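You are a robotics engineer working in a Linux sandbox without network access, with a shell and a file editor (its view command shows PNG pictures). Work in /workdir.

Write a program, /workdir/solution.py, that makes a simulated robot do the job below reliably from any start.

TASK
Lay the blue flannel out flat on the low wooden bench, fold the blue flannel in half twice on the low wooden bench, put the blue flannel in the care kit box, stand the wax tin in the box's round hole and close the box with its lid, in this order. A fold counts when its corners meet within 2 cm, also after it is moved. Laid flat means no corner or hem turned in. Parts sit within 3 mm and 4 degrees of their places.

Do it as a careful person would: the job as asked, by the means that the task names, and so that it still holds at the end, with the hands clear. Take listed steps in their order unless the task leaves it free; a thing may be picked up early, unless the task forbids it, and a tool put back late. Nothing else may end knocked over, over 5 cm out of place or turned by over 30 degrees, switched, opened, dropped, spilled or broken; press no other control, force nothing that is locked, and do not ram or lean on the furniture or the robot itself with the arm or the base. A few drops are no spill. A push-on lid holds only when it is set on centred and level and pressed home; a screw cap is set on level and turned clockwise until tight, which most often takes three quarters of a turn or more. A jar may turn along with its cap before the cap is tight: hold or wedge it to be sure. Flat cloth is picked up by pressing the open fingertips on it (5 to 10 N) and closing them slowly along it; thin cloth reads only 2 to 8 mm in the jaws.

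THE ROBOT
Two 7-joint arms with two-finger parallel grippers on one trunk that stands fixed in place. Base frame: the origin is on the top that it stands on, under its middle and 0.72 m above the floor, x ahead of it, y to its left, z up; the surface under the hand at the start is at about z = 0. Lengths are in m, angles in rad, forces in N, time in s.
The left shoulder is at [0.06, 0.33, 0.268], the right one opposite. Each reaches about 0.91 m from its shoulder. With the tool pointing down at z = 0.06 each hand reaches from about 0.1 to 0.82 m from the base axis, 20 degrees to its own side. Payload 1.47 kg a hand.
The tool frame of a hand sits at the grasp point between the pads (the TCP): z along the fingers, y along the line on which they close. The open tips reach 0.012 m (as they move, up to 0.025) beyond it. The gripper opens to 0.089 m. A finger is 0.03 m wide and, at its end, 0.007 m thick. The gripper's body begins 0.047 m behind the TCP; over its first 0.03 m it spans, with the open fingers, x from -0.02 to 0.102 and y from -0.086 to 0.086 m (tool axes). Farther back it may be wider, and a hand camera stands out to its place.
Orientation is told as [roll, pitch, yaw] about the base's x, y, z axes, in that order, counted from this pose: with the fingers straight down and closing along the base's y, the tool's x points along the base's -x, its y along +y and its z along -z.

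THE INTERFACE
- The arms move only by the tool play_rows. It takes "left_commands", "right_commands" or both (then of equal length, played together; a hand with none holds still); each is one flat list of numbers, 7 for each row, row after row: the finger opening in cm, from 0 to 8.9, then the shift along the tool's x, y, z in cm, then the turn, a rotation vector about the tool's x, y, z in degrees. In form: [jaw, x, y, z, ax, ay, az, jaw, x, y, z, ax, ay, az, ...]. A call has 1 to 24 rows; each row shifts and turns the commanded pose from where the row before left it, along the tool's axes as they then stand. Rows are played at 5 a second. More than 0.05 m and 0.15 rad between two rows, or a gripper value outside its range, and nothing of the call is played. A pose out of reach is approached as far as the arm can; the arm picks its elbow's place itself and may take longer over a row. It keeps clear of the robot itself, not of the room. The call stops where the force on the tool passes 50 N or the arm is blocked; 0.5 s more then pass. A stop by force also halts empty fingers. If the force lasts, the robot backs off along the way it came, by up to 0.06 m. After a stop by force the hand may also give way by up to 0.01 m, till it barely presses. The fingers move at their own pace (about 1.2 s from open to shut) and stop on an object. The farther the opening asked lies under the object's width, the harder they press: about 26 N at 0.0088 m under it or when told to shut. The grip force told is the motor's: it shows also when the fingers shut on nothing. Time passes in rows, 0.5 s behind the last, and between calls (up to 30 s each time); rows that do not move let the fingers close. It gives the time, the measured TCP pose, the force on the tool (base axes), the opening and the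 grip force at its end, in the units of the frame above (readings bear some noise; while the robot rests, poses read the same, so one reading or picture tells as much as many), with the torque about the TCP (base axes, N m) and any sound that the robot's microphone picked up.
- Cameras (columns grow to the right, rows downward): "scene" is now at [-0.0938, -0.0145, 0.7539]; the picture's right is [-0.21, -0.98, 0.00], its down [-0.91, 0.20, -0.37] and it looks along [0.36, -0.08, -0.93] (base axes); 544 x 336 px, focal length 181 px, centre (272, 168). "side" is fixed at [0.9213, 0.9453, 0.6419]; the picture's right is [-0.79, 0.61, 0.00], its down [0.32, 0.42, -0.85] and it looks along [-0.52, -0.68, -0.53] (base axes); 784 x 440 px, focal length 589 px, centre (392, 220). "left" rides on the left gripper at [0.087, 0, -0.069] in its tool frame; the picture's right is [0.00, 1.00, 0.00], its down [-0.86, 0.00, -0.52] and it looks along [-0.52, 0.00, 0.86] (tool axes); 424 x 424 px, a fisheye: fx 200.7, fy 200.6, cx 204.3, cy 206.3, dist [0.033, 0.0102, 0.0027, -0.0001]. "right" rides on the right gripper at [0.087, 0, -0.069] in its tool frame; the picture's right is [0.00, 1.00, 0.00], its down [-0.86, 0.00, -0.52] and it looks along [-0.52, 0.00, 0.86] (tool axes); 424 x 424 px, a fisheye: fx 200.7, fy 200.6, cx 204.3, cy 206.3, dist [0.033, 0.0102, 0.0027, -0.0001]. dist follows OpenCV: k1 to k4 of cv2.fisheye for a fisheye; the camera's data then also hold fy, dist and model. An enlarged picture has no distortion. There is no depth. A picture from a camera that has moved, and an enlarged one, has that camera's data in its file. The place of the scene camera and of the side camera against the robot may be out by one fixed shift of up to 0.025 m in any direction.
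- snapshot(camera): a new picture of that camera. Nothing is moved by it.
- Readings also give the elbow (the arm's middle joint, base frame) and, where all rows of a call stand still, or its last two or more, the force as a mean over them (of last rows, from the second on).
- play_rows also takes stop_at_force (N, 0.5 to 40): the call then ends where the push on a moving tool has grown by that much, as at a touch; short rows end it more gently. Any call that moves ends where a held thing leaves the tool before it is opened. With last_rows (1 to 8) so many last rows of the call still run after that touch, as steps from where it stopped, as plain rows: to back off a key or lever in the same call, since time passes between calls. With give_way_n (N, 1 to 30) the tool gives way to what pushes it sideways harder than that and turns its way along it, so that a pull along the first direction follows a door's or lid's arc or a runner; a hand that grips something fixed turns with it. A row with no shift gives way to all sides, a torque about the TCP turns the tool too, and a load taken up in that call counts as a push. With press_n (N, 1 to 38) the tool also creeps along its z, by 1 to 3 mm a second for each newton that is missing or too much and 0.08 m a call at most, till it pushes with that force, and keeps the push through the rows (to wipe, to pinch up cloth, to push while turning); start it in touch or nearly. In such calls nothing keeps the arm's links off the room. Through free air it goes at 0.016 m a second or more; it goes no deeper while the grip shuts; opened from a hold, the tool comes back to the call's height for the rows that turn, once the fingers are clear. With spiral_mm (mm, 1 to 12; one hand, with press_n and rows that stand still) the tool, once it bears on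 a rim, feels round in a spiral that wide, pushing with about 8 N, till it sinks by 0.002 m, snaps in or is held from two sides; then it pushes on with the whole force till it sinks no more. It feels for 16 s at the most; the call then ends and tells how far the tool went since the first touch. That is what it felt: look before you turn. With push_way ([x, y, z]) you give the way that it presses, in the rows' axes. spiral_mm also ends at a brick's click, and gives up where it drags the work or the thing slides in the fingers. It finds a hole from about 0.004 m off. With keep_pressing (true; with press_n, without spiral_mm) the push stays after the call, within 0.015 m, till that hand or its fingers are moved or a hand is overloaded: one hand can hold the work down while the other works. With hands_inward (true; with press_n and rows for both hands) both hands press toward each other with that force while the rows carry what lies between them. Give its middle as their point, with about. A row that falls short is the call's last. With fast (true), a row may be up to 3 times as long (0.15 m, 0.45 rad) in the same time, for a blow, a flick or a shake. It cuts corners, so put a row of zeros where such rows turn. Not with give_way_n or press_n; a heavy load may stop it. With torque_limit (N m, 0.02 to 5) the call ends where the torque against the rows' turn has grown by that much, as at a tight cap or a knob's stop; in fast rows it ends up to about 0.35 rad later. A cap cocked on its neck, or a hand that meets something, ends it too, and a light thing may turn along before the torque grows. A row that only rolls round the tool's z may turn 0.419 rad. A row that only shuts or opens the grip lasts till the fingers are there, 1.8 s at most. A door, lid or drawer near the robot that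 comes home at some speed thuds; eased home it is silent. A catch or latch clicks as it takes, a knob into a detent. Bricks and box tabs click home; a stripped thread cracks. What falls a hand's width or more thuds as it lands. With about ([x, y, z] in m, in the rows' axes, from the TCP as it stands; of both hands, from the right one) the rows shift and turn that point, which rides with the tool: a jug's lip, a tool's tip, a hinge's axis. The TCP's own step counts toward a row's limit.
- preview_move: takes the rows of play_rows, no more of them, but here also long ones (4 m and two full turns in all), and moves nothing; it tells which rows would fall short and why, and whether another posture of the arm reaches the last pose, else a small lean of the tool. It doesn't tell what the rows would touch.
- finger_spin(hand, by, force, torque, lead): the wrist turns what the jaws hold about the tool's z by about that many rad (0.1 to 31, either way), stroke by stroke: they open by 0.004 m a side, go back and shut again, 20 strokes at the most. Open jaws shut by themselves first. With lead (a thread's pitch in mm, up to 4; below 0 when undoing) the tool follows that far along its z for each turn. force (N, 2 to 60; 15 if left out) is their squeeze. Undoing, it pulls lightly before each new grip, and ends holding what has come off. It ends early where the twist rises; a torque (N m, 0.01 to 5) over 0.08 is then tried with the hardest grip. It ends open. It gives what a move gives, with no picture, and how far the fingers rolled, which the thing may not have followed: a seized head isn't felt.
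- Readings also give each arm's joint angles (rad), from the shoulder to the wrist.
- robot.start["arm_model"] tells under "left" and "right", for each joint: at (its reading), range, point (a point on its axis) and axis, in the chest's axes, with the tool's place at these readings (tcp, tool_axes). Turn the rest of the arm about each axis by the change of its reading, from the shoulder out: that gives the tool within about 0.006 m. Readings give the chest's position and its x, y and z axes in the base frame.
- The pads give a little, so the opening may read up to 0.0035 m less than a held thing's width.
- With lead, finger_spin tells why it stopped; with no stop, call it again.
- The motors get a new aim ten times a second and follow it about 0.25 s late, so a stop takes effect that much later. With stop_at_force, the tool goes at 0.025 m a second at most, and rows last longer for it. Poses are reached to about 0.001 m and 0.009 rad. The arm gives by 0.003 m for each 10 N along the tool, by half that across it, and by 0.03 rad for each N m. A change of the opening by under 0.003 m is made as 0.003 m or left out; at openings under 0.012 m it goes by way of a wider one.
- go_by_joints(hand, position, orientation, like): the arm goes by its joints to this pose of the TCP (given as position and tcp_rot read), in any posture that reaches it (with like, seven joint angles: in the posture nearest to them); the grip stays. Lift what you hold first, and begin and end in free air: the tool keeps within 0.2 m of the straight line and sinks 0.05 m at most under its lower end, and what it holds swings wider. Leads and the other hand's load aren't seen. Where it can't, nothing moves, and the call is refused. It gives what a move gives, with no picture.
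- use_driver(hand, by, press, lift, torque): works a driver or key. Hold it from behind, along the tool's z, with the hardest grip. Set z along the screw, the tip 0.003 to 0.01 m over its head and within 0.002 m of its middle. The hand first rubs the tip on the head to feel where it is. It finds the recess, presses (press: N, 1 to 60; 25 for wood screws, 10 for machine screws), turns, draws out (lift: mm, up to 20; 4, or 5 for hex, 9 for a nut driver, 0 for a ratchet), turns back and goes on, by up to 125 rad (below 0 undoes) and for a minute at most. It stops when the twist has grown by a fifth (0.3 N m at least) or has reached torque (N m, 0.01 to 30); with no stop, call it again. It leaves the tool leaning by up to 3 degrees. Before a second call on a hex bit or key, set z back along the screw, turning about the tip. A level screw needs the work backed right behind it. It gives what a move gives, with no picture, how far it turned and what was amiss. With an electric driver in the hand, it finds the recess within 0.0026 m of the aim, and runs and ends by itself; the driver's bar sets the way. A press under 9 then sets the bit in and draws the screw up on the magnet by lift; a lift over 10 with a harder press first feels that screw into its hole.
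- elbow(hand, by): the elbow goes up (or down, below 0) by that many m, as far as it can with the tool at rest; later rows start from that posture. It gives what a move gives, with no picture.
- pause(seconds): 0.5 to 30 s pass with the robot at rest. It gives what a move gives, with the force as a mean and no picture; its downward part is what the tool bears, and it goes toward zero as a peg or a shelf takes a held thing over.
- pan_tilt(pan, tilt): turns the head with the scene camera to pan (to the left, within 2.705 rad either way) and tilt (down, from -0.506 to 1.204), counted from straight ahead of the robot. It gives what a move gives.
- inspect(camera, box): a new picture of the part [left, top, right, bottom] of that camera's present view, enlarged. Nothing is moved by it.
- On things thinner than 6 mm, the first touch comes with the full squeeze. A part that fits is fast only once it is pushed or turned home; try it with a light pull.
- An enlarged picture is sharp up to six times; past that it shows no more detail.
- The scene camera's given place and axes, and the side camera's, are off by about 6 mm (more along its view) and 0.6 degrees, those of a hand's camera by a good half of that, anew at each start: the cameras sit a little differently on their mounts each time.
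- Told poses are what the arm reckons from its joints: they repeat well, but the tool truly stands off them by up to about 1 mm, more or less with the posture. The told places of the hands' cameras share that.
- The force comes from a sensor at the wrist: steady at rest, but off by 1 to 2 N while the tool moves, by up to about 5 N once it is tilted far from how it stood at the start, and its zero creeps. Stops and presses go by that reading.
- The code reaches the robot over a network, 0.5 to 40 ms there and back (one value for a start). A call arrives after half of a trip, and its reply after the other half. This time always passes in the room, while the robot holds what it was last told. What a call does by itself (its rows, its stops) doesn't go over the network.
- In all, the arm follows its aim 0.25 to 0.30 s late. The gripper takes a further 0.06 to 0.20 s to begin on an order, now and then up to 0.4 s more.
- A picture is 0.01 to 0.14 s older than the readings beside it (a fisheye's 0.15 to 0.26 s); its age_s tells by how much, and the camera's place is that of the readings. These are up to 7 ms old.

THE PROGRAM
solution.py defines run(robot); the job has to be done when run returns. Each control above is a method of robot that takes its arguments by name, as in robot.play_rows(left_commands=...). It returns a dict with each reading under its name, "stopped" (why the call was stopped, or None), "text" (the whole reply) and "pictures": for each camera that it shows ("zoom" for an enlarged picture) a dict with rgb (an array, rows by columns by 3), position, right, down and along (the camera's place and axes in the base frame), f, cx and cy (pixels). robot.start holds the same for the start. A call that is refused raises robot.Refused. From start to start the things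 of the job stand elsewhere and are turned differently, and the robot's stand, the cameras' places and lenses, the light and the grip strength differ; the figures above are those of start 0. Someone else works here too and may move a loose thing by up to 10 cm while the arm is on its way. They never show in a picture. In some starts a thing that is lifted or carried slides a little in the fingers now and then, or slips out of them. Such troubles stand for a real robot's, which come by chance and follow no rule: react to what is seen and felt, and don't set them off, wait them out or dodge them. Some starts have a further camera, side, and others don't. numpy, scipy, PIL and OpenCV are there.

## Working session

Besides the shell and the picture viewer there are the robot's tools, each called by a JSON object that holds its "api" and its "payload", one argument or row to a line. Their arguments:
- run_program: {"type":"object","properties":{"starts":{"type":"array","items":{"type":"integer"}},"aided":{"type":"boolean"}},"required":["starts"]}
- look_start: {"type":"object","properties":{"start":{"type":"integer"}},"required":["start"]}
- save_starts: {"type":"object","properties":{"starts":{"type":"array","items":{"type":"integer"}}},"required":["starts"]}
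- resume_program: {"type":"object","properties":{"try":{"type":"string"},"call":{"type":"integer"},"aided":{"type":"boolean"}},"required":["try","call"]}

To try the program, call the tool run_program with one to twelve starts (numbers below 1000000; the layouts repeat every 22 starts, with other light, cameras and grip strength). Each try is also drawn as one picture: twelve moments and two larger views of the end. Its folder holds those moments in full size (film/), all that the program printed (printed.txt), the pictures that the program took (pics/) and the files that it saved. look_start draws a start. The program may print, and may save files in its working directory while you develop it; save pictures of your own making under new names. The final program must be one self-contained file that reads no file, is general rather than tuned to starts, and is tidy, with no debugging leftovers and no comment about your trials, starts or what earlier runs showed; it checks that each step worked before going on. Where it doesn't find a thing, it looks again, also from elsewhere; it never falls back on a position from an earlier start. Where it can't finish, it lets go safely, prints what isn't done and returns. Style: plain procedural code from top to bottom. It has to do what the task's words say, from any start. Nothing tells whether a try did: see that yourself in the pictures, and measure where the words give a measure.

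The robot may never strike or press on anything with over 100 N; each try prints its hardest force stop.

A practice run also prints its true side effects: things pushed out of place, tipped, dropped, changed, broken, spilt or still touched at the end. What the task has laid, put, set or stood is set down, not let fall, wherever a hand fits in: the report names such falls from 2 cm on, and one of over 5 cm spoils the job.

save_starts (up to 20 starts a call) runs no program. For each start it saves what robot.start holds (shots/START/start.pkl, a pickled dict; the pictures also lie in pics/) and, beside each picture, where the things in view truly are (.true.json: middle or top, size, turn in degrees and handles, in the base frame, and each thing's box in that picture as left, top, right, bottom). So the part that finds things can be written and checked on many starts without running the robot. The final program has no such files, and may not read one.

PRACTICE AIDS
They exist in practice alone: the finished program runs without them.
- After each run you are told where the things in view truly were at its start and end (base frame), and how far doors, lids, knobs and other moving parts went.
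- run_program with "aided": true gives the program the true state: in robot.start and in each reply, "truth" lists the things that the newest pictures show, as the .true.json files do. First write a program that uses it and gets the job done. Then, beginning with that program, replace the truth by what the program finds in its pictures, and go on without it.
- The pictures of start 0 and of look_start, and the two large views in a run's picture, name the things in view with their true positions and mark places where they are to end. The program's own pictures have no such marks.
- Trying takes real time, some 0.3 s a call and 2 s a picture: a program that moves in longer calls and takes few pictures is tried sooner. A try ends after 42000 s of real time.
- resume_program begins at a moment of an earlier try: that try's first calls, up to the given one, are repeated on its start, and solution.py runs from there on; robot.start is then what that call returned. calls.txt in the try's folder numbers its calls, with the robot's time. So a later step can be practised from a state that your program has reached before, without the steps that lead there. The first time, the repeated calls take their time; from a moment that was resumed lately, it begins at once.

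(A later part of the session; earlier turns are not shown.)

```bash
cd /workdir; cat src/clothact.py
```

```text
# ---------------------------------------------------------------- gripping the flannel

def come_down(grips):
    """From above onto the flannel, ready to stop at anything hard."""
    must(move({hand: changed(grip, z=0.05) for hand, grip in grips.items()}, jaw_step=0.02))
    if move(grips, step=0.01, stop_at_force=12):
        must(move(grips, step=0.005, stop_at_force=12))


def wait_for_grip(hands):
    for _ in range(2):
        if min(ROBOT[hand + "_grasp_force"] for hand in hands) < 15:
            call("pause", seconds=0.6)
    note_bite(hands)


def squeeze(tracks, press):
    """Presses the open fingertips on the cloth and shuts them along it."""
    if play({hand: track[:1] * 2 + track for hand, track in tracks.items()}, press_n=press):
        play({hand: [changed(measured(hand), jaw=min(p[6], width(hand))) for p in track] for hand, track in tracks.items()}, press_n=press)
    wait_for_grip(tracks)


def with_opening(p, jaw):
    """The pose with another opening and the fingertips as high as before: wide open, the fingers reach less far."""
    return np.r_[p[:3] + tool_axes(p)[:, 2] * np.interp(jaw, (0.04, 0.06, 0.075, OPEN), (0, 0.004, 0.008, 0.013)), p[3:6], jaw]


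def levelled(grips):
    """Presses the open fingertips on the cloth; returns the grips rolled so that both fingers of each hand bear alike."""
    come_down({hand: with_opening(grip, grip[6]) for hand, grip in grips.items()})
    free = {hand: np.array(ROBOT[hand + "_torque"]) for hand in grips}
    for _ in range(2):
        play({hand: [with_opening(grip, grip[6])] * 4 for hand, grip in grips.items()}, press_n=7)
        twist = {hand: (ROBOT[hand + "_torque"] - free[hand])[:2] @ heading(grip[3]) for hand, grip in grips.items()}
        log("twist", twist)
        grips = {hand: tipped(grip, -left_of(heading(grip[3])), 0.04 * twist[hand]) for hand, grip in grips.items()}
    return grips


def shutting(grip):
    return [with_opening(grip, jaw) for jaw in (*np.linspace(grip[6], 0.013, 4), 0)]


def gather(grips, press=7):
    """Pushes the flannel up into a ridge between the fingertips."""
    squeeze({hand: shutting(grip) for hand, grip in levelled(grips).items()}, press)


def skim(grips, most):
    """Gathers the top of the flannel alone, with no more push than it takes. A hand that gets too little tries again a
    little farther in, one that gets too much tries clear of the ridge that it has made."""
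    for thickest in (most, most, most, 0.012):
        STAT.append("skim")
        gather(grips, 4.5)
        ways = {hand: left_of(heading(grip[3])) for hand, grip in grips.items()}
        grips = {hand: changed(grip, xy=grip[:2] + ways[hand] * np.copysign(0.023 if width(hand) > most else 0.005, ways[hand] @ (AT["flannel"] - grip[:2])))
                 for hand, grip in grips.items() if not 0.00195 < width(hand) < thickest}
        if not grips:
            return
        let_go(grips, 0.035)
    raise Trouble("the fingers caught nothing")


def scoop(hand, grip, inward):
    """One finger pushes the edge of the layers up against the other, which holds them down and gives way a little, so that
    the top layer doesn't bunch."""
    jaws = np.r_[np.arange(grip[6], 0.0125, -0.005), 0, 0]
    shares = np.minimum((grip[6] - jaws) / (grip[6] - 0.007), 1)
    come_down({hand: grip})
    squeeze({hand: [changed(grip, xy=grip[:2] + inward * share * (grip[6] + 0.007) / 2, jaw=jaw) for jaw, share in zip(jaws, shares)]}, 8)


def let_go(hands, opening=0.04, press=3):
    """Opens the fingers while they press, which flattens what they held, and draws the hands up."""
    jaws = [0, 0, 0, *np.linspace(0.0133, opening, round(opening / 0.013))]
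    play({hand: [with_opening(measured(hand), jaw) for jaw in jaws] for hand in hands}, press_n=press)
    up = {hand: [changed(measured(hand), z=0.035, jaw=opening), leaned(hand, changed(measured(hand), z=0.1, jaw=opening, toward=(0, 0)))] for hand in hands}
    if move(up, step=[0.015, 0.04]):
        must(move(up, step=[0.015, 0.04]))


def free_hands():
    """Sets down whatever the hands hold, opens them and raises them, away from the other arm's shoulder."""
    for hand in sorted(HANDS, key=lambda hand: np.linalg.norm(measured(hand)[:2] - SHOULDER[other(hand)])):
        if holds(hand) and not holds(other(hand)):
            move({hand: changed(measured(hand), z=0.007)}, step=0.02, stop_at_force=5)
        if JAW[hand] == 0:
            move({hand: changed(measured(hand), jaw=width(hand) + 0.025)}, rest=2)
        p = measured(hand)
        out = p[:2] - SHOULDER[other(hand)]
        if p[2] < 0.09 or np.linalg.norm(out) < 0.22:
            clear = changed(p, xy=p[:2] + unit(out) * max(0.26 - np.linalg.norm(out), 0), z=max(p[2], 0.12), toward=(0, 0))
            move({hand: leaned(hand, clear)}, step=0.02, stop_at_force=20)


# ---------------------------------------------------------------- laying the flannel flat
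# A corner has its point, its two hems, and a side: which of them leads to the corner that the other hand takes.

def carried(p, pivot, to, turn):
    """A pose after the flannel has been turned about the pivot and brought with it to another place."""
    return np.r_[to + spun(p[:2] - pivot, turn), p[2], p[3] + turn, spun(p[4:6], turn), p[6]]


def carried_corner(corner, to):
    """A gripped corner as it lies when the hand has gone on to another pose."""
    grip, turn = corner["grip"], to[3] - corner["grip"][3]
    return dict(corner, grip=to, point=to[:2] + spun(corner["point"] - grip[:2], turn), hems=spun(corner["hems"], turn))


def with_grip(corner, misses):
    """The corner with a grip across a hem, short of the tip, the outer finger just off the cloth and the inner one clear of
    folds. After a miss it is the other hem, after more the bite is wider."""
    side, wider = corner["side"], 0.01 * min(misses // 2, 2)
    side ^= int(corner["runs"][1 - side] < min(40, corner["runs"][side])) ^ misses % 2
    hem = corner["hems"][side]
    return dict(corner, grip=pose(corner["point"] + 0.021 * hem + (0.015 + wider / 2) * left_of(hem) * (1 - 2 * side), 0.007, angle_of(hem), 0.04 + wider))


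def dragged(hand, corner, anchor):
    """The hand's pose when it has dragged a gripped corner away from the anchor."""
    end = drag_end(hand, anchor, corner["grip"][:2])
    return pose(end, 0.02, corner["grip"][3] + wrap(angle_of(anchor - end) - angle_of(corner["hems"].sum(0))), 0)


def spread_plan(corners, first, held):
    """The paths of both hands till the flannel lies at the work place, or None. The first hand brings its corner to held
    before the other takes its own."""
    trailing = 1 - 2 * corners["right"]["side"]
    centre, along = work_place(trailing)
    back = trailing * left_of(along)
    line = centre - back * (SIDE / 2 - 0.012)
    taken = {**corners, first: carried_corner(corners[first], held)}
    across = unit(taken["left"]["grip"][:2] - taken["right"]["grip"][:2])
    half, paths = (SIDE - sum((corner["grip"][:2] - corner["point"]) @ corner["hems"][corner["side"]] for corner in taken.values())) / 2, {}
    for hand, sign in zip(HANDS, (1, -1)):
        grip, hem = taken[hand]["grip"], taken[hand]["hems"][taken[hand]["side"]]
        yaw = grip[3] + wrap(angle_of(-sign * across) - angle_of(hem)) + wrap(angle_of(along) - angle_of(across))
        taking = [corners[hand]["grip"], held, held] if hand == first else [changed(grip, z=ABSENT), changed(grip, z=0.1), grip]
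        paths[hand] = taking + [changed(grip, xy=grip[:2] - 0.008 * sign * across, z=0.12, jaw=0),
                                pose(line + 0.36 * back + (half - 0.024) * sign * along, 0.275, yaw, 0), pose(line + half * sign * along, 0.01, yaw, 0)]
    paths = best_turns(paths)
    return paths and {"paths": paths, "centre": centre, "along": along, "back": back, "line": line,
                      "halves": half + np.array([-0.029, -0.02, -0.013, -0.008, -0.004, -0.001, 0.002, 0.0045, 0.007])}


def tease(corners):
    """Presses shut fingertips on the very tips of corners and draws them out of the heap, clear of its pleats."""
    paths = {}
    for hand, corner in corners.items():
        out, straighter = -unit(corner["hems"].sum(0)), int(np.argmax(corner["runs"]))
        way = spun(-corner["hems"][straighter], 0.8 - 1.6 * straighter)
        choices = [free_stretch(hand, corner["point"] - 0.005 * out, spun(way, turn), 0.07 - 0.02 * abs(turn), -5, 0.015) for turn in (0, 0.4, -0.4, 0.8, -0.8, 1.2, -1.2)]
        paths[hand] = max(choices, key=lambda path: np.linalg.norm(path[2] - path[1]) if path else -1)
        STAT.append("tease %s%s(%d,%d):%.0f" % (hand[0], corner_name(corner["point"]), *corner["runs"], 1000 * np.linalg.norm(paths[hand][2] - paths[hand][1]) if paths[hand] else -1))
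    if len(paths) > 1 and all(paths.values()):
        before, after = (np.linalg.norm((paths["left"][k] - paths["right"][k])[:2]) for k in (1, 2))
        share = np.clip((0.272 - before) / max(after - before, 0.001), 0.4, 1)
        STAT.append("share%.2f" % share)
        paths = {hand: [*path[:2], path[1] + share * (path[2] - path[1])] for hand, path in paths.items()}
    if not stroke(paths, 5) and len(paths) > 1:
        STAT.append("singly")
        for hand, path in paths.items():
            stroke({hand: path}, 5)


def take_corner(hand, corner, misses):
    """Tells whether the fingers got a sound bite. They don't shut on more than one layer: that would tangle the flannel."""
    grip = leaned(hand, corner["grip"])
    travel({hand: leaned(hand, changed(grip, z=0.1))})
    come_down({hand: grip})
    play({hand: [grip] * 4}, press_n=7)
    STAT.append("(%d,%d)z%.1f" % (*corner["runs"], 1000 * measured(hand)[2]))
    if measured(hand)[2] > 0.0015 + 0.0005 * misses:
        must(move({hand: leaned(hand, changed(grip, z=0.1, toward=(0, 0)))}))
        tease({hand: corner})
        return False
    squeeze({hand: list(np.linspace(changed(grip, z=measured(hand)[2]), changed(grip, z=measured(hand)[2], jaw=0), 5))}, 7)
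    if 0.0017 < width(hand) < 0.012:
        return True
    let_go([hand], grip[6])
    return False


def first_corner(view, misses):
    """Chooses two neighbouring corners. Returns the hand that takes the surer one, the corners, the plan, and whether the
    second has to be looked for again once the first has been pulled."""
    found, outline = corners_around("left", view["outline"])
    lid_gaps = point_gaps(outline, footprint("lid"))
    under_lid = lid_gaps.min() < 0.012
    for doubt, a, b in neighbours(found, outline)[:8]:
        for corners in sorted(({"left": a, "right": b}, {"left": b, "right": a}), key=lambda c: -pair_room(c["left"]["point"], c["right"]["point"])):
            corners = {hand: with_grip(corner, misses) for hand, corner in corners.items()}
            room = {hand: min(finger_room(corner["grip"]) - 0.002, reach_room(hand, corner["grip"][:2], 0.02) + 0.01) for hand, corner in corners.items()}
            first = min(HANDS, key=lambda hand: corners[hand]["doubt"] + 100 * (room[hand] < 0) + 3.5 * (hand == "right")
                        + 8 * (under_lid and np.linalg.norm(corners[hand]["point"] - outline[lid_gaps.argmin()]) < 0.12))
            if room[first] < 0 or corners[first]["doubt"] > 4.5:
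                continue
            grip, away = corners[first]["grip"], corners[first]["grip"][:2] - corners[other(first)]["grip"][:2]
            if not under_lid and room[other(first)] > 0 and doubt < 6.5 and pair_room(corners["left"]["point"], corners["right"]["point"]) > -0.06:
                for pull in np.maximum(np.array([0.14, 0.18, 0.21, 0.24]) - np.linalg.norm(away), 0):
                    held = changed(grip, xy=grip[:2] + unit(away) * pull, z=0.012, jaw=0)
                    plan = finger_room(held) > 0 and spread_plan(corners, first, held)
                    if plan:
                        note_pair(corners, first, held)
                        return first, corners, plan, pull > 0.045
            tail = lid_gaps.argmin() if under_lid else np.linalg.norm(outline - grip[:2], axis=1).argmax()
            held = dragged(first, corners[first], outline[tail])
            moved = carried_corner(corners[first], held)
            hem = unit(moved["hems"].sum(0) + moved["hems"][moved["side"]])
            corners[other(first)] = with_grip({"point": moved["point"] + 0.28 * hem, "hems": np.array([-hem, -hem]), "runs": (0, 0), "side": 1 - moved["side"]}, 0)
            plan = spread_plan(corners, first, held)
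            log("pair", doubt, first, corners, held, bool(plan))
            if plan:
                note_pair(corners, first, held)
                return first, corners, plan, True
    raise Trouble("no corner can be taken")


def second_corner(first, corner, near, misses):
    """Looks with the free hand for the neighbour of the corner that the first hand holds."""
    hand, choices = other(first), []
    for found, side in product(corners_around(hand, rectangle(near, 0, (0.21, 0.21)))[0], (0, 1)):
        chord = corner["point"] - found["point"]
        misfit = max(np.linalg.norm(chord) - 0.305, 0) * 200 + max(0.23 - np.linalg.norm(chord), 0) * 20 + 2.5 * (1 - found["hems"][side] @ unit(chord))
        choices.append((found["doubt"] + misfit + 10 * min(np.linalg.norm(found["point"] - near), 0.1) + (side == corner["side"]), dict(found, side=side)))
    for (doubt, found), more in product(sorted(choices, key=lambda choice: choice[0]), (0, 1)):
        if doubt < 8 and np.linalg.norm(corner["point"] - found["point"]) > 0.12:
            corners = {first: dict(corner, side=1 - found["side"]), hand: with_grip(found, misses + more)}
            plan = finger_room(corners[hand]["grip"]) > 0.002 and reach_room(hand, corners[hand]["grip"][:2], 0.02) > -0.01 and spread_plan(corners, first, corner["grip"])
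            log("second", doubt, corners[hand], bool(plan))
            if plan:
                note_pair(corners, first, corner["grip"])
                return corners, plan
    raise Trouble("no second corner can be taken")


def trail(hand, end):
    """Lays what hangs from one hand out in a line, from above the anchor to the end."""
    must(move({hand: [leaned(hand, changed(end, xy=hanging_anchor(hand), z=0.3)), end]}, step=0.035))
    AT["flannel"] = (hanging_anchor(hand) + end[:2]) / 2


def hanging_anchor(hand):
    return work_place(-1)[0] + np.array([0.04, -0.17] if hand == "left" else [0.0, 0.19])


def pull_taut(plan):
    """Moves the raised hands apart till the hem between them pulls; returns half their distance."""
    tops, along = {hand: path[4] for hand, path in plan["paths"].items()}, plan["along"]
    middle, pulls = (tops["left"][:2] + tops["right"][:2]) / 2, []
    for half in plan["halves"]:
        must(move({hand: leaned(hand, changed(tops[hand], xy=middle + sign * along * half)) for hand, sign in zip(HANDS, (1, -1))}))
        pulls.append((np.array(ROBOT["right_wrist_force"]) - ROBOT["left_wrist_force"])[:2] @ along / 2)
        if pulls[-1] > min(pulls[0], 0.3) + 0.6:
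< truncated lines 257-453 >
...-------- folding the flannel

def tipped(p, way, angle):
    """The pose with the wrist tipped along way about the fingertips."""
    return pose_of(p[:3], Rot.from_rotvec(np.r_[left_of(way) * angle, 0]).as_matrix() @ tool_axes(p), p[3], p[6])


def leave_crease(hands, way, ahead, rise, opening):
    """Opens the fingers backward and draws the hands away forward, so that the crease lies down."""
    paths = {}
    for hand in hands:
        p = changed(measured(hand), jaw=0.016)
        closing = tool_axes(p)[:, 1]
        p[:3] -= 0.004 * closing * np.sign(closing[:2] @ way)
        away = changed(p, xy=p[:2] + ahead * way, z=p[2] + rise, jaw=opening)
        paths[hand] = [p, away, leaned(hand, changed(away, z=0.1, toward=(0, 0)))]
    must(move({hand: path[0] for hand, path in paths.items()}, rest=2))
    must(move({hand: path[1:] for hand, path in paths.items()}, step=[0.008, 0.03]))


def middle_grips(view):
    """Grips at both ends of the flannel's middle line. What a side lacks in length is curled up at the hem that the hands
    held, if they held only one, so its true middle lies toward that hem."""
    corners, held = corners_of(view), AT["hem"]
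    sides = (np.roll(corners, -1, 0) - corners) / side_lengths(corners)[:, None]
    curled = np.clip(SIDE + 0.0015 - side_lengths(corners), 0, 0.008) * (sides @ held) * (AT["times laid"] == 1)
    mids = (corners + np.roll(corners, -1, 0) + curled[:, None] * sides) / 2 - 0.001 * held
    k = max(range(4), key=lambda k: pair_room(mids[k], mids[k - 2]))
    along, grips = unit(mids[k] - mids[k - 2]), {}
    for hand, mid, sign in zip(HANDS, (mids[k], mids[k - 2]), (1, -1)):
        choices = [pose(mid - sign * inset * along, 0.007, angle_of(along), 0.045) for inset in (0.012, 0.02, 0.028, 0.036)]
        grips[hand] = max(choices, key=lambda grip: min(finger_room(grip), 0.006))
    return grips


def first_fold_plan(view):
    """The hands' paths for the first fold, the middle of its place, the way from there to its crease, and how far it turns."""
    grips, paths = middle_grips(view), {}
    for middle, way, turn in landing_places(grips):
        pivot, crease = (grips["left"][:2] + grips["right"][:2]) / 2, middle + CREASE_AHEAD * way
        share = next((share for share in (1, 0.8, 0.6, 0.4, 0.2) if all(
            within_reach(hand, tipped(carried(grip, pivot, crease + 0.035 * way, turn), way, share * LANDING[-1][2])) for hand, grip in grips.items())), 0)
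        for hand, grip in grips.items():
            down = [tipped(changed(carried(grip, pivot, crease - behind * way, turn), z=z, jaw=0), way, share * tip) for behind, z, tip in LANDING]
            top = changed(grip, z=down[0][2], jaw=0)
            paths[hand] = np.array([grip, top, carried(top, pivot, (pivot + crease - LANDING[0][0] * way) / 2, turn / 2)] + down)
        best = best_turns(paths)
        if best:
            log("fold paths", "share", share, "gap", way_gap(best["left"], best["right"]))
            return best, middle, way, turn
    raise Trouble("the hands have no room to fold")


def wanted_skew(view):
    """The layer that the first fold puts underneath has the longer way round the second. With this skew it reaches a little
    beyond the other at the end that is folded over."""
    way, turn = first_fold_plan(view)[2:]
    return 0.005 * (-1) ** (corners_of(view) @ spun(way + toward_box(way), -turn)).argmax()


def fold_first(view, tries):
    """Takes the flannel on its middle line, lifts it till both halves hang, and lays them down together with the hands tipped
    forward. The half that faces along the way comes to lie underneath."""
    paths, middle, way, turn = first_fold_plan(view)
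    STAT.append("way%.0f turn%.0f" % (np.degrees(angle_of(way)), np.degrees(turn)) + " UNDER" * int(spun(way, -turn) @ AT["hem"] > 0.5))
    travel({hand: changed(path[0], z=0.1) for hand, path in paths.items()})
    gather({hand: path[0] for hand, path in paths.items()})
    note_gather({hand: path[0] for hand, path in paths.items()})
    if not all(0.0015 < width(hand) < 0.006 and measured(hand)[2] < 0.0032 for hand in HANDS):
        let_go(HANDS, paths["left"][0, 6], 7)
        raise Trouble("the fingers got a poor bite")
    for hand, path in paths.items():
        inward = unit(paths[other(hand)][0, :2] - path[0, :2])
        path[:, :2] += spun(inward * ((measured(hand) - path[0])[:2] @ inward - 0.0005), path[:, 3] - path[0, 3])
    AT["flannel"], AT["creases"] = middle, [way]
    must(move({hand: path[1:4] for hand, path in paths.items()}, step=0.025, rest=2))
    note_bite(paths)
    must(move({hand: path[4:] for hand, path in paths.items()}, step=0.02))
    leave_crease(HANDS, way, 0.036, 0.0075, 0.036)


def edge_toward(view, out):
    """The middle of the side of the flannel that faces about this way, on its very edge, and the side's normal."""
    corners = corners_of(view)
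    sides = np.roll(corners, -1, 0) - corners
    k = cross(out, sides / side_lengths(corners)[:, None]).argmax()
    mid, out = corners[k] + sides[k] / 2, -left_of(unit(sides[k]))
    d = view["outline"] - mid
    near = (np.abs(cross(out, d)) < 0.02) & (np.abs(d @ out) < 0.04)
    return mid + out * np.median(d[near] @ out), out


def scoop_ends(grips, out):
    """One finger of each hand holds both layers down while the other, lower by their thickness and on the bare bench, pushes
    their edges up against it."""
    def closed_to(grip, jaw, z):
        return changed(grip, xy=grip[:2] - out * (grip[6] - max(jaw, 0.005)) / 2, z=z, jaw=jaw, toward=min(0.0033 / (jaw + 0.007), 0.14) * out)

    come_down({hand: closed_to(grip, grip[6], grip[2]) for hand, grip in grips.items()})
    note_load("free", grips, out)
    play({hand: [closed_to(grip, grip[6], 0.003)] * 5 for hand, grip in grips.items()}, press_n=12)
    note_load("pressed", grips, out)
    squeeze({hand: [closed_to(grip, jaw, measured(hand)[2]) for jaw in (*np.arange(grip[6], 0.0125, -0.004), 0, 0)] for hand, grip in grips.items()}, 12)


def put_down(places, forward, behind):
    """Opens the fingers, from which the ends unroll forward. Then one finger of each hand pins the cloth behind that place while
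    the other wipes its end flat."""
    move({hand: changed(p, xy=p[:2] + 0.004 * forward, jaw=0.024) for hand, p in places.items()}, rest=3)
    must(move({hand: changed(measured(hand), z=0.045, jaw=0.024) for hand in places}, step=0.01))
    note_flap("released", {}, 0)
    starts = {hand: changed(p, xy=p[:2] - behind * forward, z=0.012, jaw=0.013, toward=(0, 0)) for hand, p in places.items()}
    jaws = (*[0.013] * 4, *np.linspace(0.013, 0.053, 7), 0.053)
    come_down(starts)
    play({hand: [with_opening(changed(p, xy=p[:2] + forward * (jaw - p[6]) / 2), jaw) for jaw in jaws] for hand, p in starts.items()}, press_n=6)
    must(move({hand: [changed(measured(hand), z=0.04), changed(measured(hand), z=0.1)] for hand in starts}, step=[0.012, 0.03]))


def fold_second(view, tries):
    """Takes the end of the doubled flannel at its two corners and lays it on the other end. What is in the fingers unrolls
    forward when they open, so they stop short. The hand at the hems has to hold both layers, and no more than twice."""
    corners, out = corners_of(view), toward_box(AT["creases"][0])
    near, far = (sorted(corners[k], key=lambda corner: -corner @ left_of(out)) for k in np.argsort(corners @ out).reshape(2, 2))
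    out, bite, paths = unit(sum(far) - sum(near)), V["bites"][tries], {}
    hem_hand = HANDS[int(left_of(out) @ AT["creases"][0] > 0)]
    for hand, sign, start, end in zip(HANDS, (1, -1), far, near):
        side = sign * left_of(out)
        edge, goal = start - 0.007 * side, end - 0.007 * side + (0.007 + 0.82 * bite) * out
        held = edge - (bite - 0.002) * out
        paths[hand] = [pose(edge + (0.006 - bite) / 2 * out, 0.008, angle_of(-side), bite + 0.006, 0.06 * out)] + [
            pose(held + share * (goal - held), z, angle_of(-side), 0, 0.03 * side)
            for share, z in ((0, 0.025), (0.3, 0.095), (0.63, 0.1), (0.83, 0.058), (0.925, 0.032), (1, 0.016))]
    log("over", paths, way_gap(paths["left"], paths["right"]))
    paths = best_turns(paths)
    if paths is None:
        raise Trouble("the hands have no room to fold")
    note_origin(near[hem_hand == "right"], far[hem_hand == "right"], out, hem_hand)
    travel({hand: changed(path[0], z=0.1) for hand, path in paths.items()})
    scoop_ends({hand: path[0] for hand, path in paths.items()}, out)
    move({hand: path[1] for hand, path in paths.items()}, step=0.01, rest=4)
    note_flap("lifted", {hand: path[0] for hand, path in paths.items()}, 0.1)
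    if not (0.003 < width(hem_hand) < 0.0072 and width(other(hem_hand)) > 0.0012):
        places = {hand: changed(path[1], z=0.008) for hand, path in paths.items()}
        move(places, step=0.01)
        put_down(places, out, 0.047 - bite)
        note_flap("back", {hem_hand: paths[hem_hand][0]}, 0.1)
        return
    AT["flannel"], AT["creases"] = (sum(near) / 2 + view["centre"]) / 2, [AT["creases"][0], out]
    must(move({hand: path[2:4] for hand, path in paths.items()}, step=0.02))
    note_bite(paths)
    must(move({hand: path[4:] for hand, path in paths.items()}, step=0.015))
    note_flap("down", {}, 0)
    put_down({hand: path[-1] for hand, path in paths.items()}, -out, 0.05 - (0.007 + 0.82 * bite))
    note_flap("left", {hem_hand: np.r_[AT["flannel"], 0.01]}, 0.12)


def into_box(view, tries):
    """Takes the folded flannel by its last crease, a little toward the first, and draws it low over the box's near wall onto
    the felt."""
    locate("box")
    (crease, out), (felt, forward) = edge_toward(view, AT["creases"][1]), way_into_box()
    left, turn = 0.02 * np.sign(left_of(out) @ AT["creases"][0]), wrap(angle_of(forward) - angle_of(out))
    grip = pose(crease + left * left_of(out) - 0.011 * out, 0.01, angle_of(out) + np.pi / 2, 0.042, 0.07 * out)
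    path = best_turn("left", [grip, changed(grip, xy=grip[:2] - 0.016 * out, z=0.04, jaw=0, toward=(0, 0))] + [
        leaned("left", pose(felt + left * left_of(forward) + ahead * forward, z, grip[3] + turn, 0))
        for ahead, z in ((-0.17, 0.035), (-0.135, 0.07), (-0.07, 0.07), (0.01, 0.05), (0.055, 0.016))])
    travel({"left": changed(path[0], z=0.1)})
    scoop("left", path[0], -out)
    note_side("scooped")
    must(move({"left": path[1]}, step=0.015, rest=2))
    note_side("lifted")
    if not holds("left"):
        raise Trouble("the fingers caught nothing")
    AT["flannel"], AT["creases"] = felt, [spun(known, turn) for known in AT["creases"]]
    must(move({"left": path[2:]}, step=0.02))
    leave_crease(["left"], forward, 0.02, 0.025, 0.026)


def press_end(view):
    """Presses the end of the flap, which stands up a little, down on the layers under it."""
    (across, along), felt = AT["creases"], way_into_box()[0]
    corner = corners_of(view)[(corners_of(view) @ (across + along)).argmin()] - felt
    for aside in V["asides"]:
        spot = felt + max(corner @ across + aside, -0.07) * across + max(corner @ along + 0.012, -0.065) * along
        spot = best_turn("left", leaned("left", pose(spot, 0.02, angle_of(across), 0)))
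        travel({"left": changed(spot, z=0.08)})
        come_down({"left": spot})
        play({"left": [spot] * 6}, press_n=6)
        note_side("pressing")
        must(move({"left": changed(spot, z=0.08)}, step=0.015))
        note_side("pressed%.0f" % (1000 * aside))


def felt_outline():
    return rectangle(way_into_box()[0], AT["box"][2], (0.2, 0.2))


def lies_in_box(view):
    return inside(felt_outline(), view["outline"]) > -0.003


def recover():
    """After a mishap: frees the hands and looks where the things now are."""
    free_hands()
    find_things(sweep(0))


def lay_flat():
    """Looks at the flannel and does the next thing that it needs, till it lies flat and square. Returns that view of it."""
    spreads = teased = misses = failures = pulls = 0
    stroked, grain, AT["hem"] = [], np.zeros(2), None
    while ROBOT["clock"] < PATIENCE:
        try:
            view = see_flannel(0.39)
            cloth_stat(folds_shown(view), view)
            if view["area"] > 0.7 * SIDE**2:
                AT["creases"] = []
            grain = grain * bool(stroked) + skew(view) * diagonal_turn(view) * (pulls == 0)
            if stroked and folds_shown(view, 0.001 * len(stroked)) == 0:
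                excess = skew(view) - wanted_skew(view) + 0.003 * np.sign(grain @ diagonal_turn(view))
                if abs(excess) < 0.0035 + 0.001 * pulls or pulls == 3:
                    return view
                pulls += 1
                square_up(view, excess)
            elif AT["hem"] is not None and view["area"] > (0.8, 0.95, 0.968, 0.968, np.inf)[len(stroked)] * SIDE**2 and squarely(view) and failures < 2:
                smooth(view, stroked)
            elif AT["creases"] or failures > 1 or misses + teased > 4 or spreads > 3 or point_gaps(view["outline"], footprint("box")).min() < -0.02:
                spreads = teased = misses = failures = pulls = 0
                stroked = []
                if not peel(view):
                    STAT.append("drag out")
                    drag_out(view)
            else:
                stroked, pulls = [], 0
                outcome, failures = spread(view, misses, teased), 0
                spreads, misses, teased = (spreads + 1, 0, 0) if outcome == "spread" else (spreads, misses + (outcome == "missed"), teased + 1)
        except MISHAPS as trouble:
            note_trouble(trouble)
            failures += 1
            recover()
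    raise GivenUp("the flannel would not lie as it should")


def advance(step, view, before, after):
    """Does a step and returns the view of its result. It is repeated only while the flannel still lies as it did."""
    for tries in range(4):
        try:
            step(view, tries)
        except MISHAPS as trouble:
            note_trouble(trouble)
            recover()
        view = see_flannel(0.33 if after == 1 else 0.26)
        stage = folds_shown(view)
        if stage == 2 and lies_in_box(view):
            stage = BOXED
        cloth_stat(stage, view)
        if after > 1 and len(AT["creases"]) == 2: stack_stat(view)
        if stage == after:
            return view
        if stage != before:
            break
    raise Undone("the flannel doesn't lie neatly")


def pack_flannel():
    """Lays the flannel flat, folds it twice and puts it in the box. Where a step leaves it untidy, it starts again."""
    while True:
        try:
            view = lay_flat()
            view = advance(fold_first, view, 0, 1)
            view = advance(fold_second, view, 1, 2)
            view = advance(into_box, view, 2, BOXED)
            locate("box")
            if lies_in_box(view):
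                return press_end(view)
        except (Undone, *MISHAPS) as trouble:
            note_trouble(trouble)
            free_hands()
```

```bash
cd /workdir; sed -n 255,456p src/clothact.py; cat src/final.py src/head.py
```

```text
        pulls.append((np.array(ROBOT["right_wrist_force"]) - ROBOT["left_wrist_force"])[:2] @ along / 2)
        if pulls[-1] > min(pulls[0], 0.3) + 0.6:
            break
    log("span", 2 * half, np.round(pulls, 2))
    STAT.append("span%.0f" % (2000 * half))
    return half - 0.002 * (pulls[-1] > 2)


def lay_out(plan):
    """Lifts the flannel by the two corners held and lays it down, its lower hem grazing the bench so that it trails."""
    paths, along, back = plan["paths"], plan["along"], plan["back"]
    must(move({hand: leaned(hand, path[3]) for hand, path in paths.items()}, step=0.025))
    if not all(map(holds, HANDS)):
        raise Trouble("a corner slipped out of the fingers")
    half = pull_taut(plan)
    must(move({hand: [leaned(hand, changed(paths[hand][5], xy=plan["line"] + back * behind + sign * along * half, z=z))
                      for behind, z in plan.get("descent", ((0.22, 0.237), (0.03, 0.022), (0, 0.007)))] for hand, sign in zip(HANDS, (1, -1))}, step=0.03))
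    let_go(HANDS)
    AT.update({"flannel": plan["centre"], "hem": -back, "creases": plan.get("creases", []), "times laid": AT["times laid"] + 1})


def spread(view, misses, teased):
    """Takes the flannel by two neighbouring corners and lays it out; tells what came of it. Where one slips, the other is kept."""
    first, corners, plan, look_again = first_corner(view, misses)
    pleated = {hand: corner for hand, corner in corners.items() if "doubt" in corner and min(corner["runs"]) < (52, 32, 0)[min(teased, 2)]}
    if pleated and view["area"] < 0.9 * SIDE**2:
        tease(pleated)
        return "teased"
    path = plan["paths"][first]
    corner, near = dict(corners[first], grip=path[0]), corners[other(first)]["point"]
    if not take_corner(first, corner, misses):
        return "missed"
    misses = 0
    must(move({first: [leaned(first, changed(p, z=0.012 + 0.018 * look_again, jaw=0)) for p in path[:2]] + [leaned(first, path[1])]}, step=0.025))
    for _ in range(4):
        if look_again:
            corners, plan = second_corner(first, carried_corner(corner, measured(first)), near, misses)
        hand, look_again, corner = other(first), True, dict(corner, side=corners[first]["side"])
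        corners = {first: corner, hand: dict(corners[hand], grip=plan["paths"][hand][2])}
        near = corners[hand]["point"]
        if not take_corner(hand, corners[hand], misses):
            misses += 1
            continue
        try:
            lay_out(plan)
            return "spread"
        except Trouble:
            STAT.append("slip")
            if holds("left") == holds("right"):
                raise
        first = "left" if holds("left") else "right"
        corner = corners[first]
        move({other(first): leaned(other(first), changed(measured(other(first)), z=max(measured(other(first))[2], 0.12), jaw=0.04))})
        travel({})
        end = dragged(first, carried_corner(corner, measured(first)), hanging_anchor(first))
        end[3] = within_turn(first, end[:2], end[3])
        trail(first, end)
        near = end[:2] + 0.26 * unit(hanging_anchor(first) - end[:2])
    raise Trouble("the flannel would not spread")


def peel_plan(view, out):
    """Two places on the flannel along the side that faces out, and the hands' paths from there to the work place; or None."""
    spots, reach = view["points"][cv2.distanceTransform(view["mask"], cv2.DIST_L2, 3) > 24][::3, :2], view["outline"] @ out
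    bared = 2 * np.clip(np.ptp(reach) - 0.15, 0, 0.014) * (len(AT["creases"]) == 1)
    spots = spots[spots @ out < reach.max() - 0.024 - bared]
    if not len(spots):
        return None
    ends = np.array([spots[(spots @ (out + 0.7 * sign * left_of(out))).argmax()] for sign in (1, -1)])
    ends = max(ends, ends[::-1], key=lambda ends: pair_room(*ends))
    across, half = unit(ends[0] - ends[1]), np.linalg.norm(ends[0] - ends[1]) / 2
    if not 0.04 < half < 0.135:
        return None
    trailing = -np.sign(left_of(across) @ out)
    centre, along = work_place(trailing)
    back, turn = trailing * left_of(along), wrap(angle_of(along) - angle_of(across))
    line, lean = centre - back * (SIDE / 2 - 0.03), np.clip(10 * (0.075 - half), 0, 0.25)
    for askew in sorted(product((0, 1.1, -1.1), repeat=2), key=np.linalg.norm):
        paths = {}
        for hand, end, sign, by in zip(HANDS, ends, (1, -1), askew):
            yaw = angle_of(-sign * across) + by
            grip = leaned(hand, pose(end, 0.005, yaw, 0.035, -lean * heading(yaw)))
            top, down = (leaned(hand, pose(line + behind * back + half * sign * along, z, yaw + turn, 0, -lean * heading(yaw + turn)))
                         for behind, z in ((0.36, 0.34), (0, 0.01)))
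            paths[hand] = [changed(grip, z=0.1), grip, grip, leaned(hand, changed(grip, z=0.16, jaw=0)), top, down]
        paths = all(finger_room(path[1]) > 0.002 and reach_room(hand, path[1][:2], 0.04) > 0 for hand, path in paths.items()) and best_turns(paths)
        if paths:
            STAT.append("askew%.1f/%.1f" % askew)
            return {"paths": paths, "centre": centre, "along": along, "back": back, "line": line, "halves": np.arange(half - 0.002, 0.137, 0.006),
                    "creases": [spun(way, turn) for way in AT["creases"] if way @ out > -0.7], "descent": ((0.24, 0.27), (0.01, 0.04), (-0.008, 0.025), (0, 0.007))}
    return None


def peel(view):
    """Lifts the flannel by two places of its top layer, so that its folds fall open, and lays it out. It is taken at the
    side opposite its last crease, else at its longest. Tells whether the hands had room to."""
    sides = np.roll(frame_of(view), -1, 0) - frame_of(view)
    outs = np.array([-left_of(unit(side)) for side in sides])
    for k in np.argsort(outs @ (AT["creases"][-1] + AT["creases"][0] / 2) if AT["creases"] else -np.linalg.norm(sides, axis=1)):
        plan = peel_plan(view, outs[k])
        if plan:
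            STAT.append("peel%.0f/%.0f" % (np.degrees(angle_of(outs[k])), 2000 * plan["halves"][0] + 4))
            travel({hand: path[0] for hand, path in plan["paths"].items()})
            skim({hand: path[1] for hand, path in plan["paths"].items()}, 0.0052 if len(AT["creases"]) == 2 else 0.0033)
            lay_out(plan)
            return True
    return False


def drag_out(view):
    """Lifts the flannel with the left hand, wherever there is room to take it, and lays it down in a line."""
    depth = cv2.distanceTransform(view["mask"], cv2.DIST_L2, 3)
    spots = view["points"][depth > min(28, 0.7 * depth.max())][::7, :2]
    gaps = np.array([point_gaps(spots, thing) for thing in things()])
    gaps[0] = np.abs(gaps[0] + WALL / 2)
    room = np.minimum(gaps.min(0) - 0.035, 0.75 - np.linalg.norm(spots - SHOULDER["left"], axis=1))
    free_corner, AT["creases"] = view["centre"] - 0.04 * sum(AT["creases"]), []
    spot = spots[(np.linalg.norm(spots - view["centre"], axis=1) + 5 * (spots - view["centre"]) @ (free_corner - view["centre"]) + 10 * np.minimum(room, 0)).argmax()]
    grip = best_turn("left", leaned("left", pose(spot, 0.01, angle_of(np.subtract(*frame_of(view)[:2])), 0.035)))
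    travel({"left": changed(grip, z=0.1)})
    skim({"left": grip}, 0.0033)
    must(move({"left": leaned("left", changed(grip, z=0.2, jaw=0))}, step=0.03))
    anchor = hanging_anchor("left")
    end = drag_end("left", anchor, anchor)
    yaw = within_turn("left", end, grip[3])
    must(move({"left": leaned("left", pose((anchor + end) / 2, 0.41, yaw, 0))}, rest=4))
    trail("left", pose(end, 0.008, yaw, 0))
    let_go(["left"])


def stroke(paths, press):
    """Glides shut fingertips over the flannel, which lays over what stands up, then presses and draws them on. Tells
    whether they had room to."""
    paths = all(paths.values()) and (best_turns(paths) if len(paths) > 1 else {hand: best_turn(hand, path) for hand, path in paths.items()})
    if not paths:
        return False
    travel({hand: leaned(hand, changed(path[0], z=0.08)) for hand, path in paths.items()})
    come_down({hand: path[0] for hand, path in paths.items()})
    must(move({hand: path[1] for hand, path in paths.items()}, step=0.008))
    rows = max(7, int(np.linalg.norm([path[2] - path[1] for path in paths.values()], axis=1).max() / 0.007))
    play({hand: [path[1]] * 3 + list(np.linspace(path[1], path[2], rows)) for hand, path in paths.items()}, press_n=press)
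    must(move({hand: [changed(measured(hand), z=0.04), leaned(hand, changed(measured(hand), z=0.1, jaw=0.04))] for hand in paths}))
    return True


def free_stretch(hand, start, way, length, lead=0, height=0.007):
    """Where a stroke comes down to a height, lead millimetres along its way, and the ends of as much of it as there is
    room for; or None."""
    stops = [leaned(hand, pose(start + 0.001 * k * way, 0.005, angle_of(way) + np.pi / 2, 0)) for k in range(min(lead, 0), round(1000 * length) + 1)]
    stops = stops[:np.cumprod([finger_room(p) > 0.002 and reach_room(hand, p[:2], 0.06) > 0 for p in stops]).sum()]
    return stops and [changed(stops[:max(lead, 0) + 1][-1], z=height), stops[:max(-lead, 0) + 1][-1], stops[-1]]


def smooth(view, done):
    """Strokes the two corners of a hem outward; done holds the ways that the stroked hems faced. First comes the hem that
    the hands held, which stands up in a ridge and is pushed over inward before it is drawn out, then the shortest hem,
    then the opposite one."""
    corners, kind = corners_of(view), (0, 1, 2, 1)[len(done)]
    lengths, outward = side_lengths(corners), np.array([-left_of(unit(side)) for side in np.roll(corners, -1, 0) - corners])
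    for k in np.argsort(lengths if kind == 1 else outward @ (done[-1] if kind else -AT["hem"])):
        ends, paths = max(corners[[[k, (k + 1) % 4], [(k + 1) % 4, k]]], key=lambda ends: pair_room(*ends)), {}
        for hand, (end, far) in zip(HANDS, (ends, ends[::-1])):
            diagonal, apart = unit(end - corners.mean(0)), unit(end - far)
            if kind:
                paths[hand] = free_stretch(hand, end - 0.012 * diagonal, unit(diagonal + 0.75 * apart), 0.028 + 0.6 * (SIDE - lengths[k]), -30)
            else:
                paths[hand] = free_stretch(hand, end - 0.016 * apart - 0.015 * outward[k], unit(outward[k] + 0.2 * apart),
                                           0.024 + SIDE - min(lengths[k - 1], lengths[k - 3]), 12, 0.017)
        if stroke(paths, 4):
            STAT.append("hem%d %.0f " % (kind, 1000 * lengths[k]) + "/".join("%s%s:%.0f" % (h[0], corner_name(e), 1000 * np.linalg.norm(paths[h][2][:2] - paths[h][1][:2])) for h, e in zip(HANDS, ends)))
            return done.append(outward[k])
    raise Trouble("no hem can be stroked")


def skew(view):
    """By how much the diagonal from the first corner is longer than the other."""
    corners = corners_of(view)
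    return np.linalg.norm(corners[0] - corners[2]) - np.linalg.norm(corners[1] - corners[3])


def diagonal_turn(view):
    """The direction of the diagonal from the first corner as a doubled angle, so that the other diagonal has the opposite one."""
    corners = corners_of(view)
    return heading(2 * angle_of(corners[0] - corners[2]))


def square_up(view, excess):
    """Stretches the diagonal that is too short: cloth gives on the bias, and the corners of a skewed square don't meet in a fold."""
    corners, k, pull = corners_of(view), int(excess > 0), abs(excess) / 2.9 + 0.0044
    for inset in (0.045, 0.065, 0.085):
        for ends in sorted(corners[[[k, k + 2], [k + 2, k]]], key=lambda ends: -pair_room(*ends)):
            ways = [unit(end - corners.mean(0)) for end in ends]
            if stroke({hand: free_stretch(hand, end - inset * way, way, pull) for hand, end, way in zip(HANDS, ends, ways)}, 5):
                STAT.append("diag %s%s in%.0f pull%.1f" % (corner_name(ends[0]), corner_name(ends[1]), 1000 * inset, 1000 * pull))
                return
    raise Trouble("the flannel can't be pulled square")


# ---------------------------------------------------------------- folding the flannel

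def tipped(p, way, angle):
    """The pose with the wrist tipped along way about the fingertips."""
# ---------------------------------------------------------------- the job

def persist(step):
    """Repeats a step till it finds its work done."""
    reason = "it doesn't sit in its place"
    for _ in range(10):
        try:
            if step():
                return
        except MISHAPS as trouble:
            note_trouble(trouble)
            reason = str(trouble)
            free_hands()
    raise GivenUp(reason)


def run(robot):
    ROBOT.update(robot.start, robot=robot)
    undone = ["folding the flannel and putting it in the box", "standing the tin in its hole", "closing the box"]
    try:
        persist(survey)
        STAT.append("@%.0f\n" % ROBOT["clock"])
        pack_flannel()
        STAT.append("@%.0f\n" % ROBOT["clock"])
        undone.pop(0)
        persist(place_tin)
        STAT.append("@%.0f\n" % ROBOT["clock"])
        undone.pop(0)
        persist(place_lid)
        STAT.append("@%.0f\n" % ROBOT["clock"])
        print("Done: the flannel and the tin are in the box and the lid is on.")
    except (GivenUp, *MISHAPS) as reason:
        note_trouble(reason)
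        print("Not done: %s (%s)." % (", ".join(undone), reason))
    try:
        free_hands()
        travel({})
    except Trouble as trouble:
        print("The hands could not be parked: %s." % trouble)
    log("STAT", *STAT)
from itertools import combinations, permutations, product

import cv2
import numpy as np
from scipy.ndimage import gaussian_filter1d, map_coordinates, maximum_filter1d
from scipy.optimize import least_squares
from scipy.spatial.transform import Rotation as Rot

HALF_PX = 0.5
HANDS = ("left", "right")
SHOULDER = {"left": np.array([0.06, 0.33]), "right": np.array([0.06, -0.33])}
FINGERS_DOWN = np.diag([-1.0, 1.0, -1.0])
TIP = 0.025                      # the shut fingertips lie this far beyond the TCP
OPEN = 0.089
SIDE = 0.295                     # of the square flannel
ABSENT = 9.0                     # the height, in a plan, of a hand that is not there yet
BOXED = 3                        # the flannel's stage after 0, 1 and 2 folds
PATIENCE = 1200                  # s; after this the flannel isn't laid out again

ROBOT = {}                       # the robot and its newest readings
JAW = {"left": OPEN, "right": OPEN}
AT = {"creases": [], "times laid": 0}       # where the things were last seen, and how the flannel lies


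class Trouble(Exception):
    """A step that could not be finished."""


class Undone(Exception):
    """The flannel has to be laid out anew."""


class GivenUp(Exception):
    """A part of the job that can't be done."""


MISHAPS = (Trouble, ValueError, IndexError, cv2.error)       # the last three: a picture that makes no sense
```

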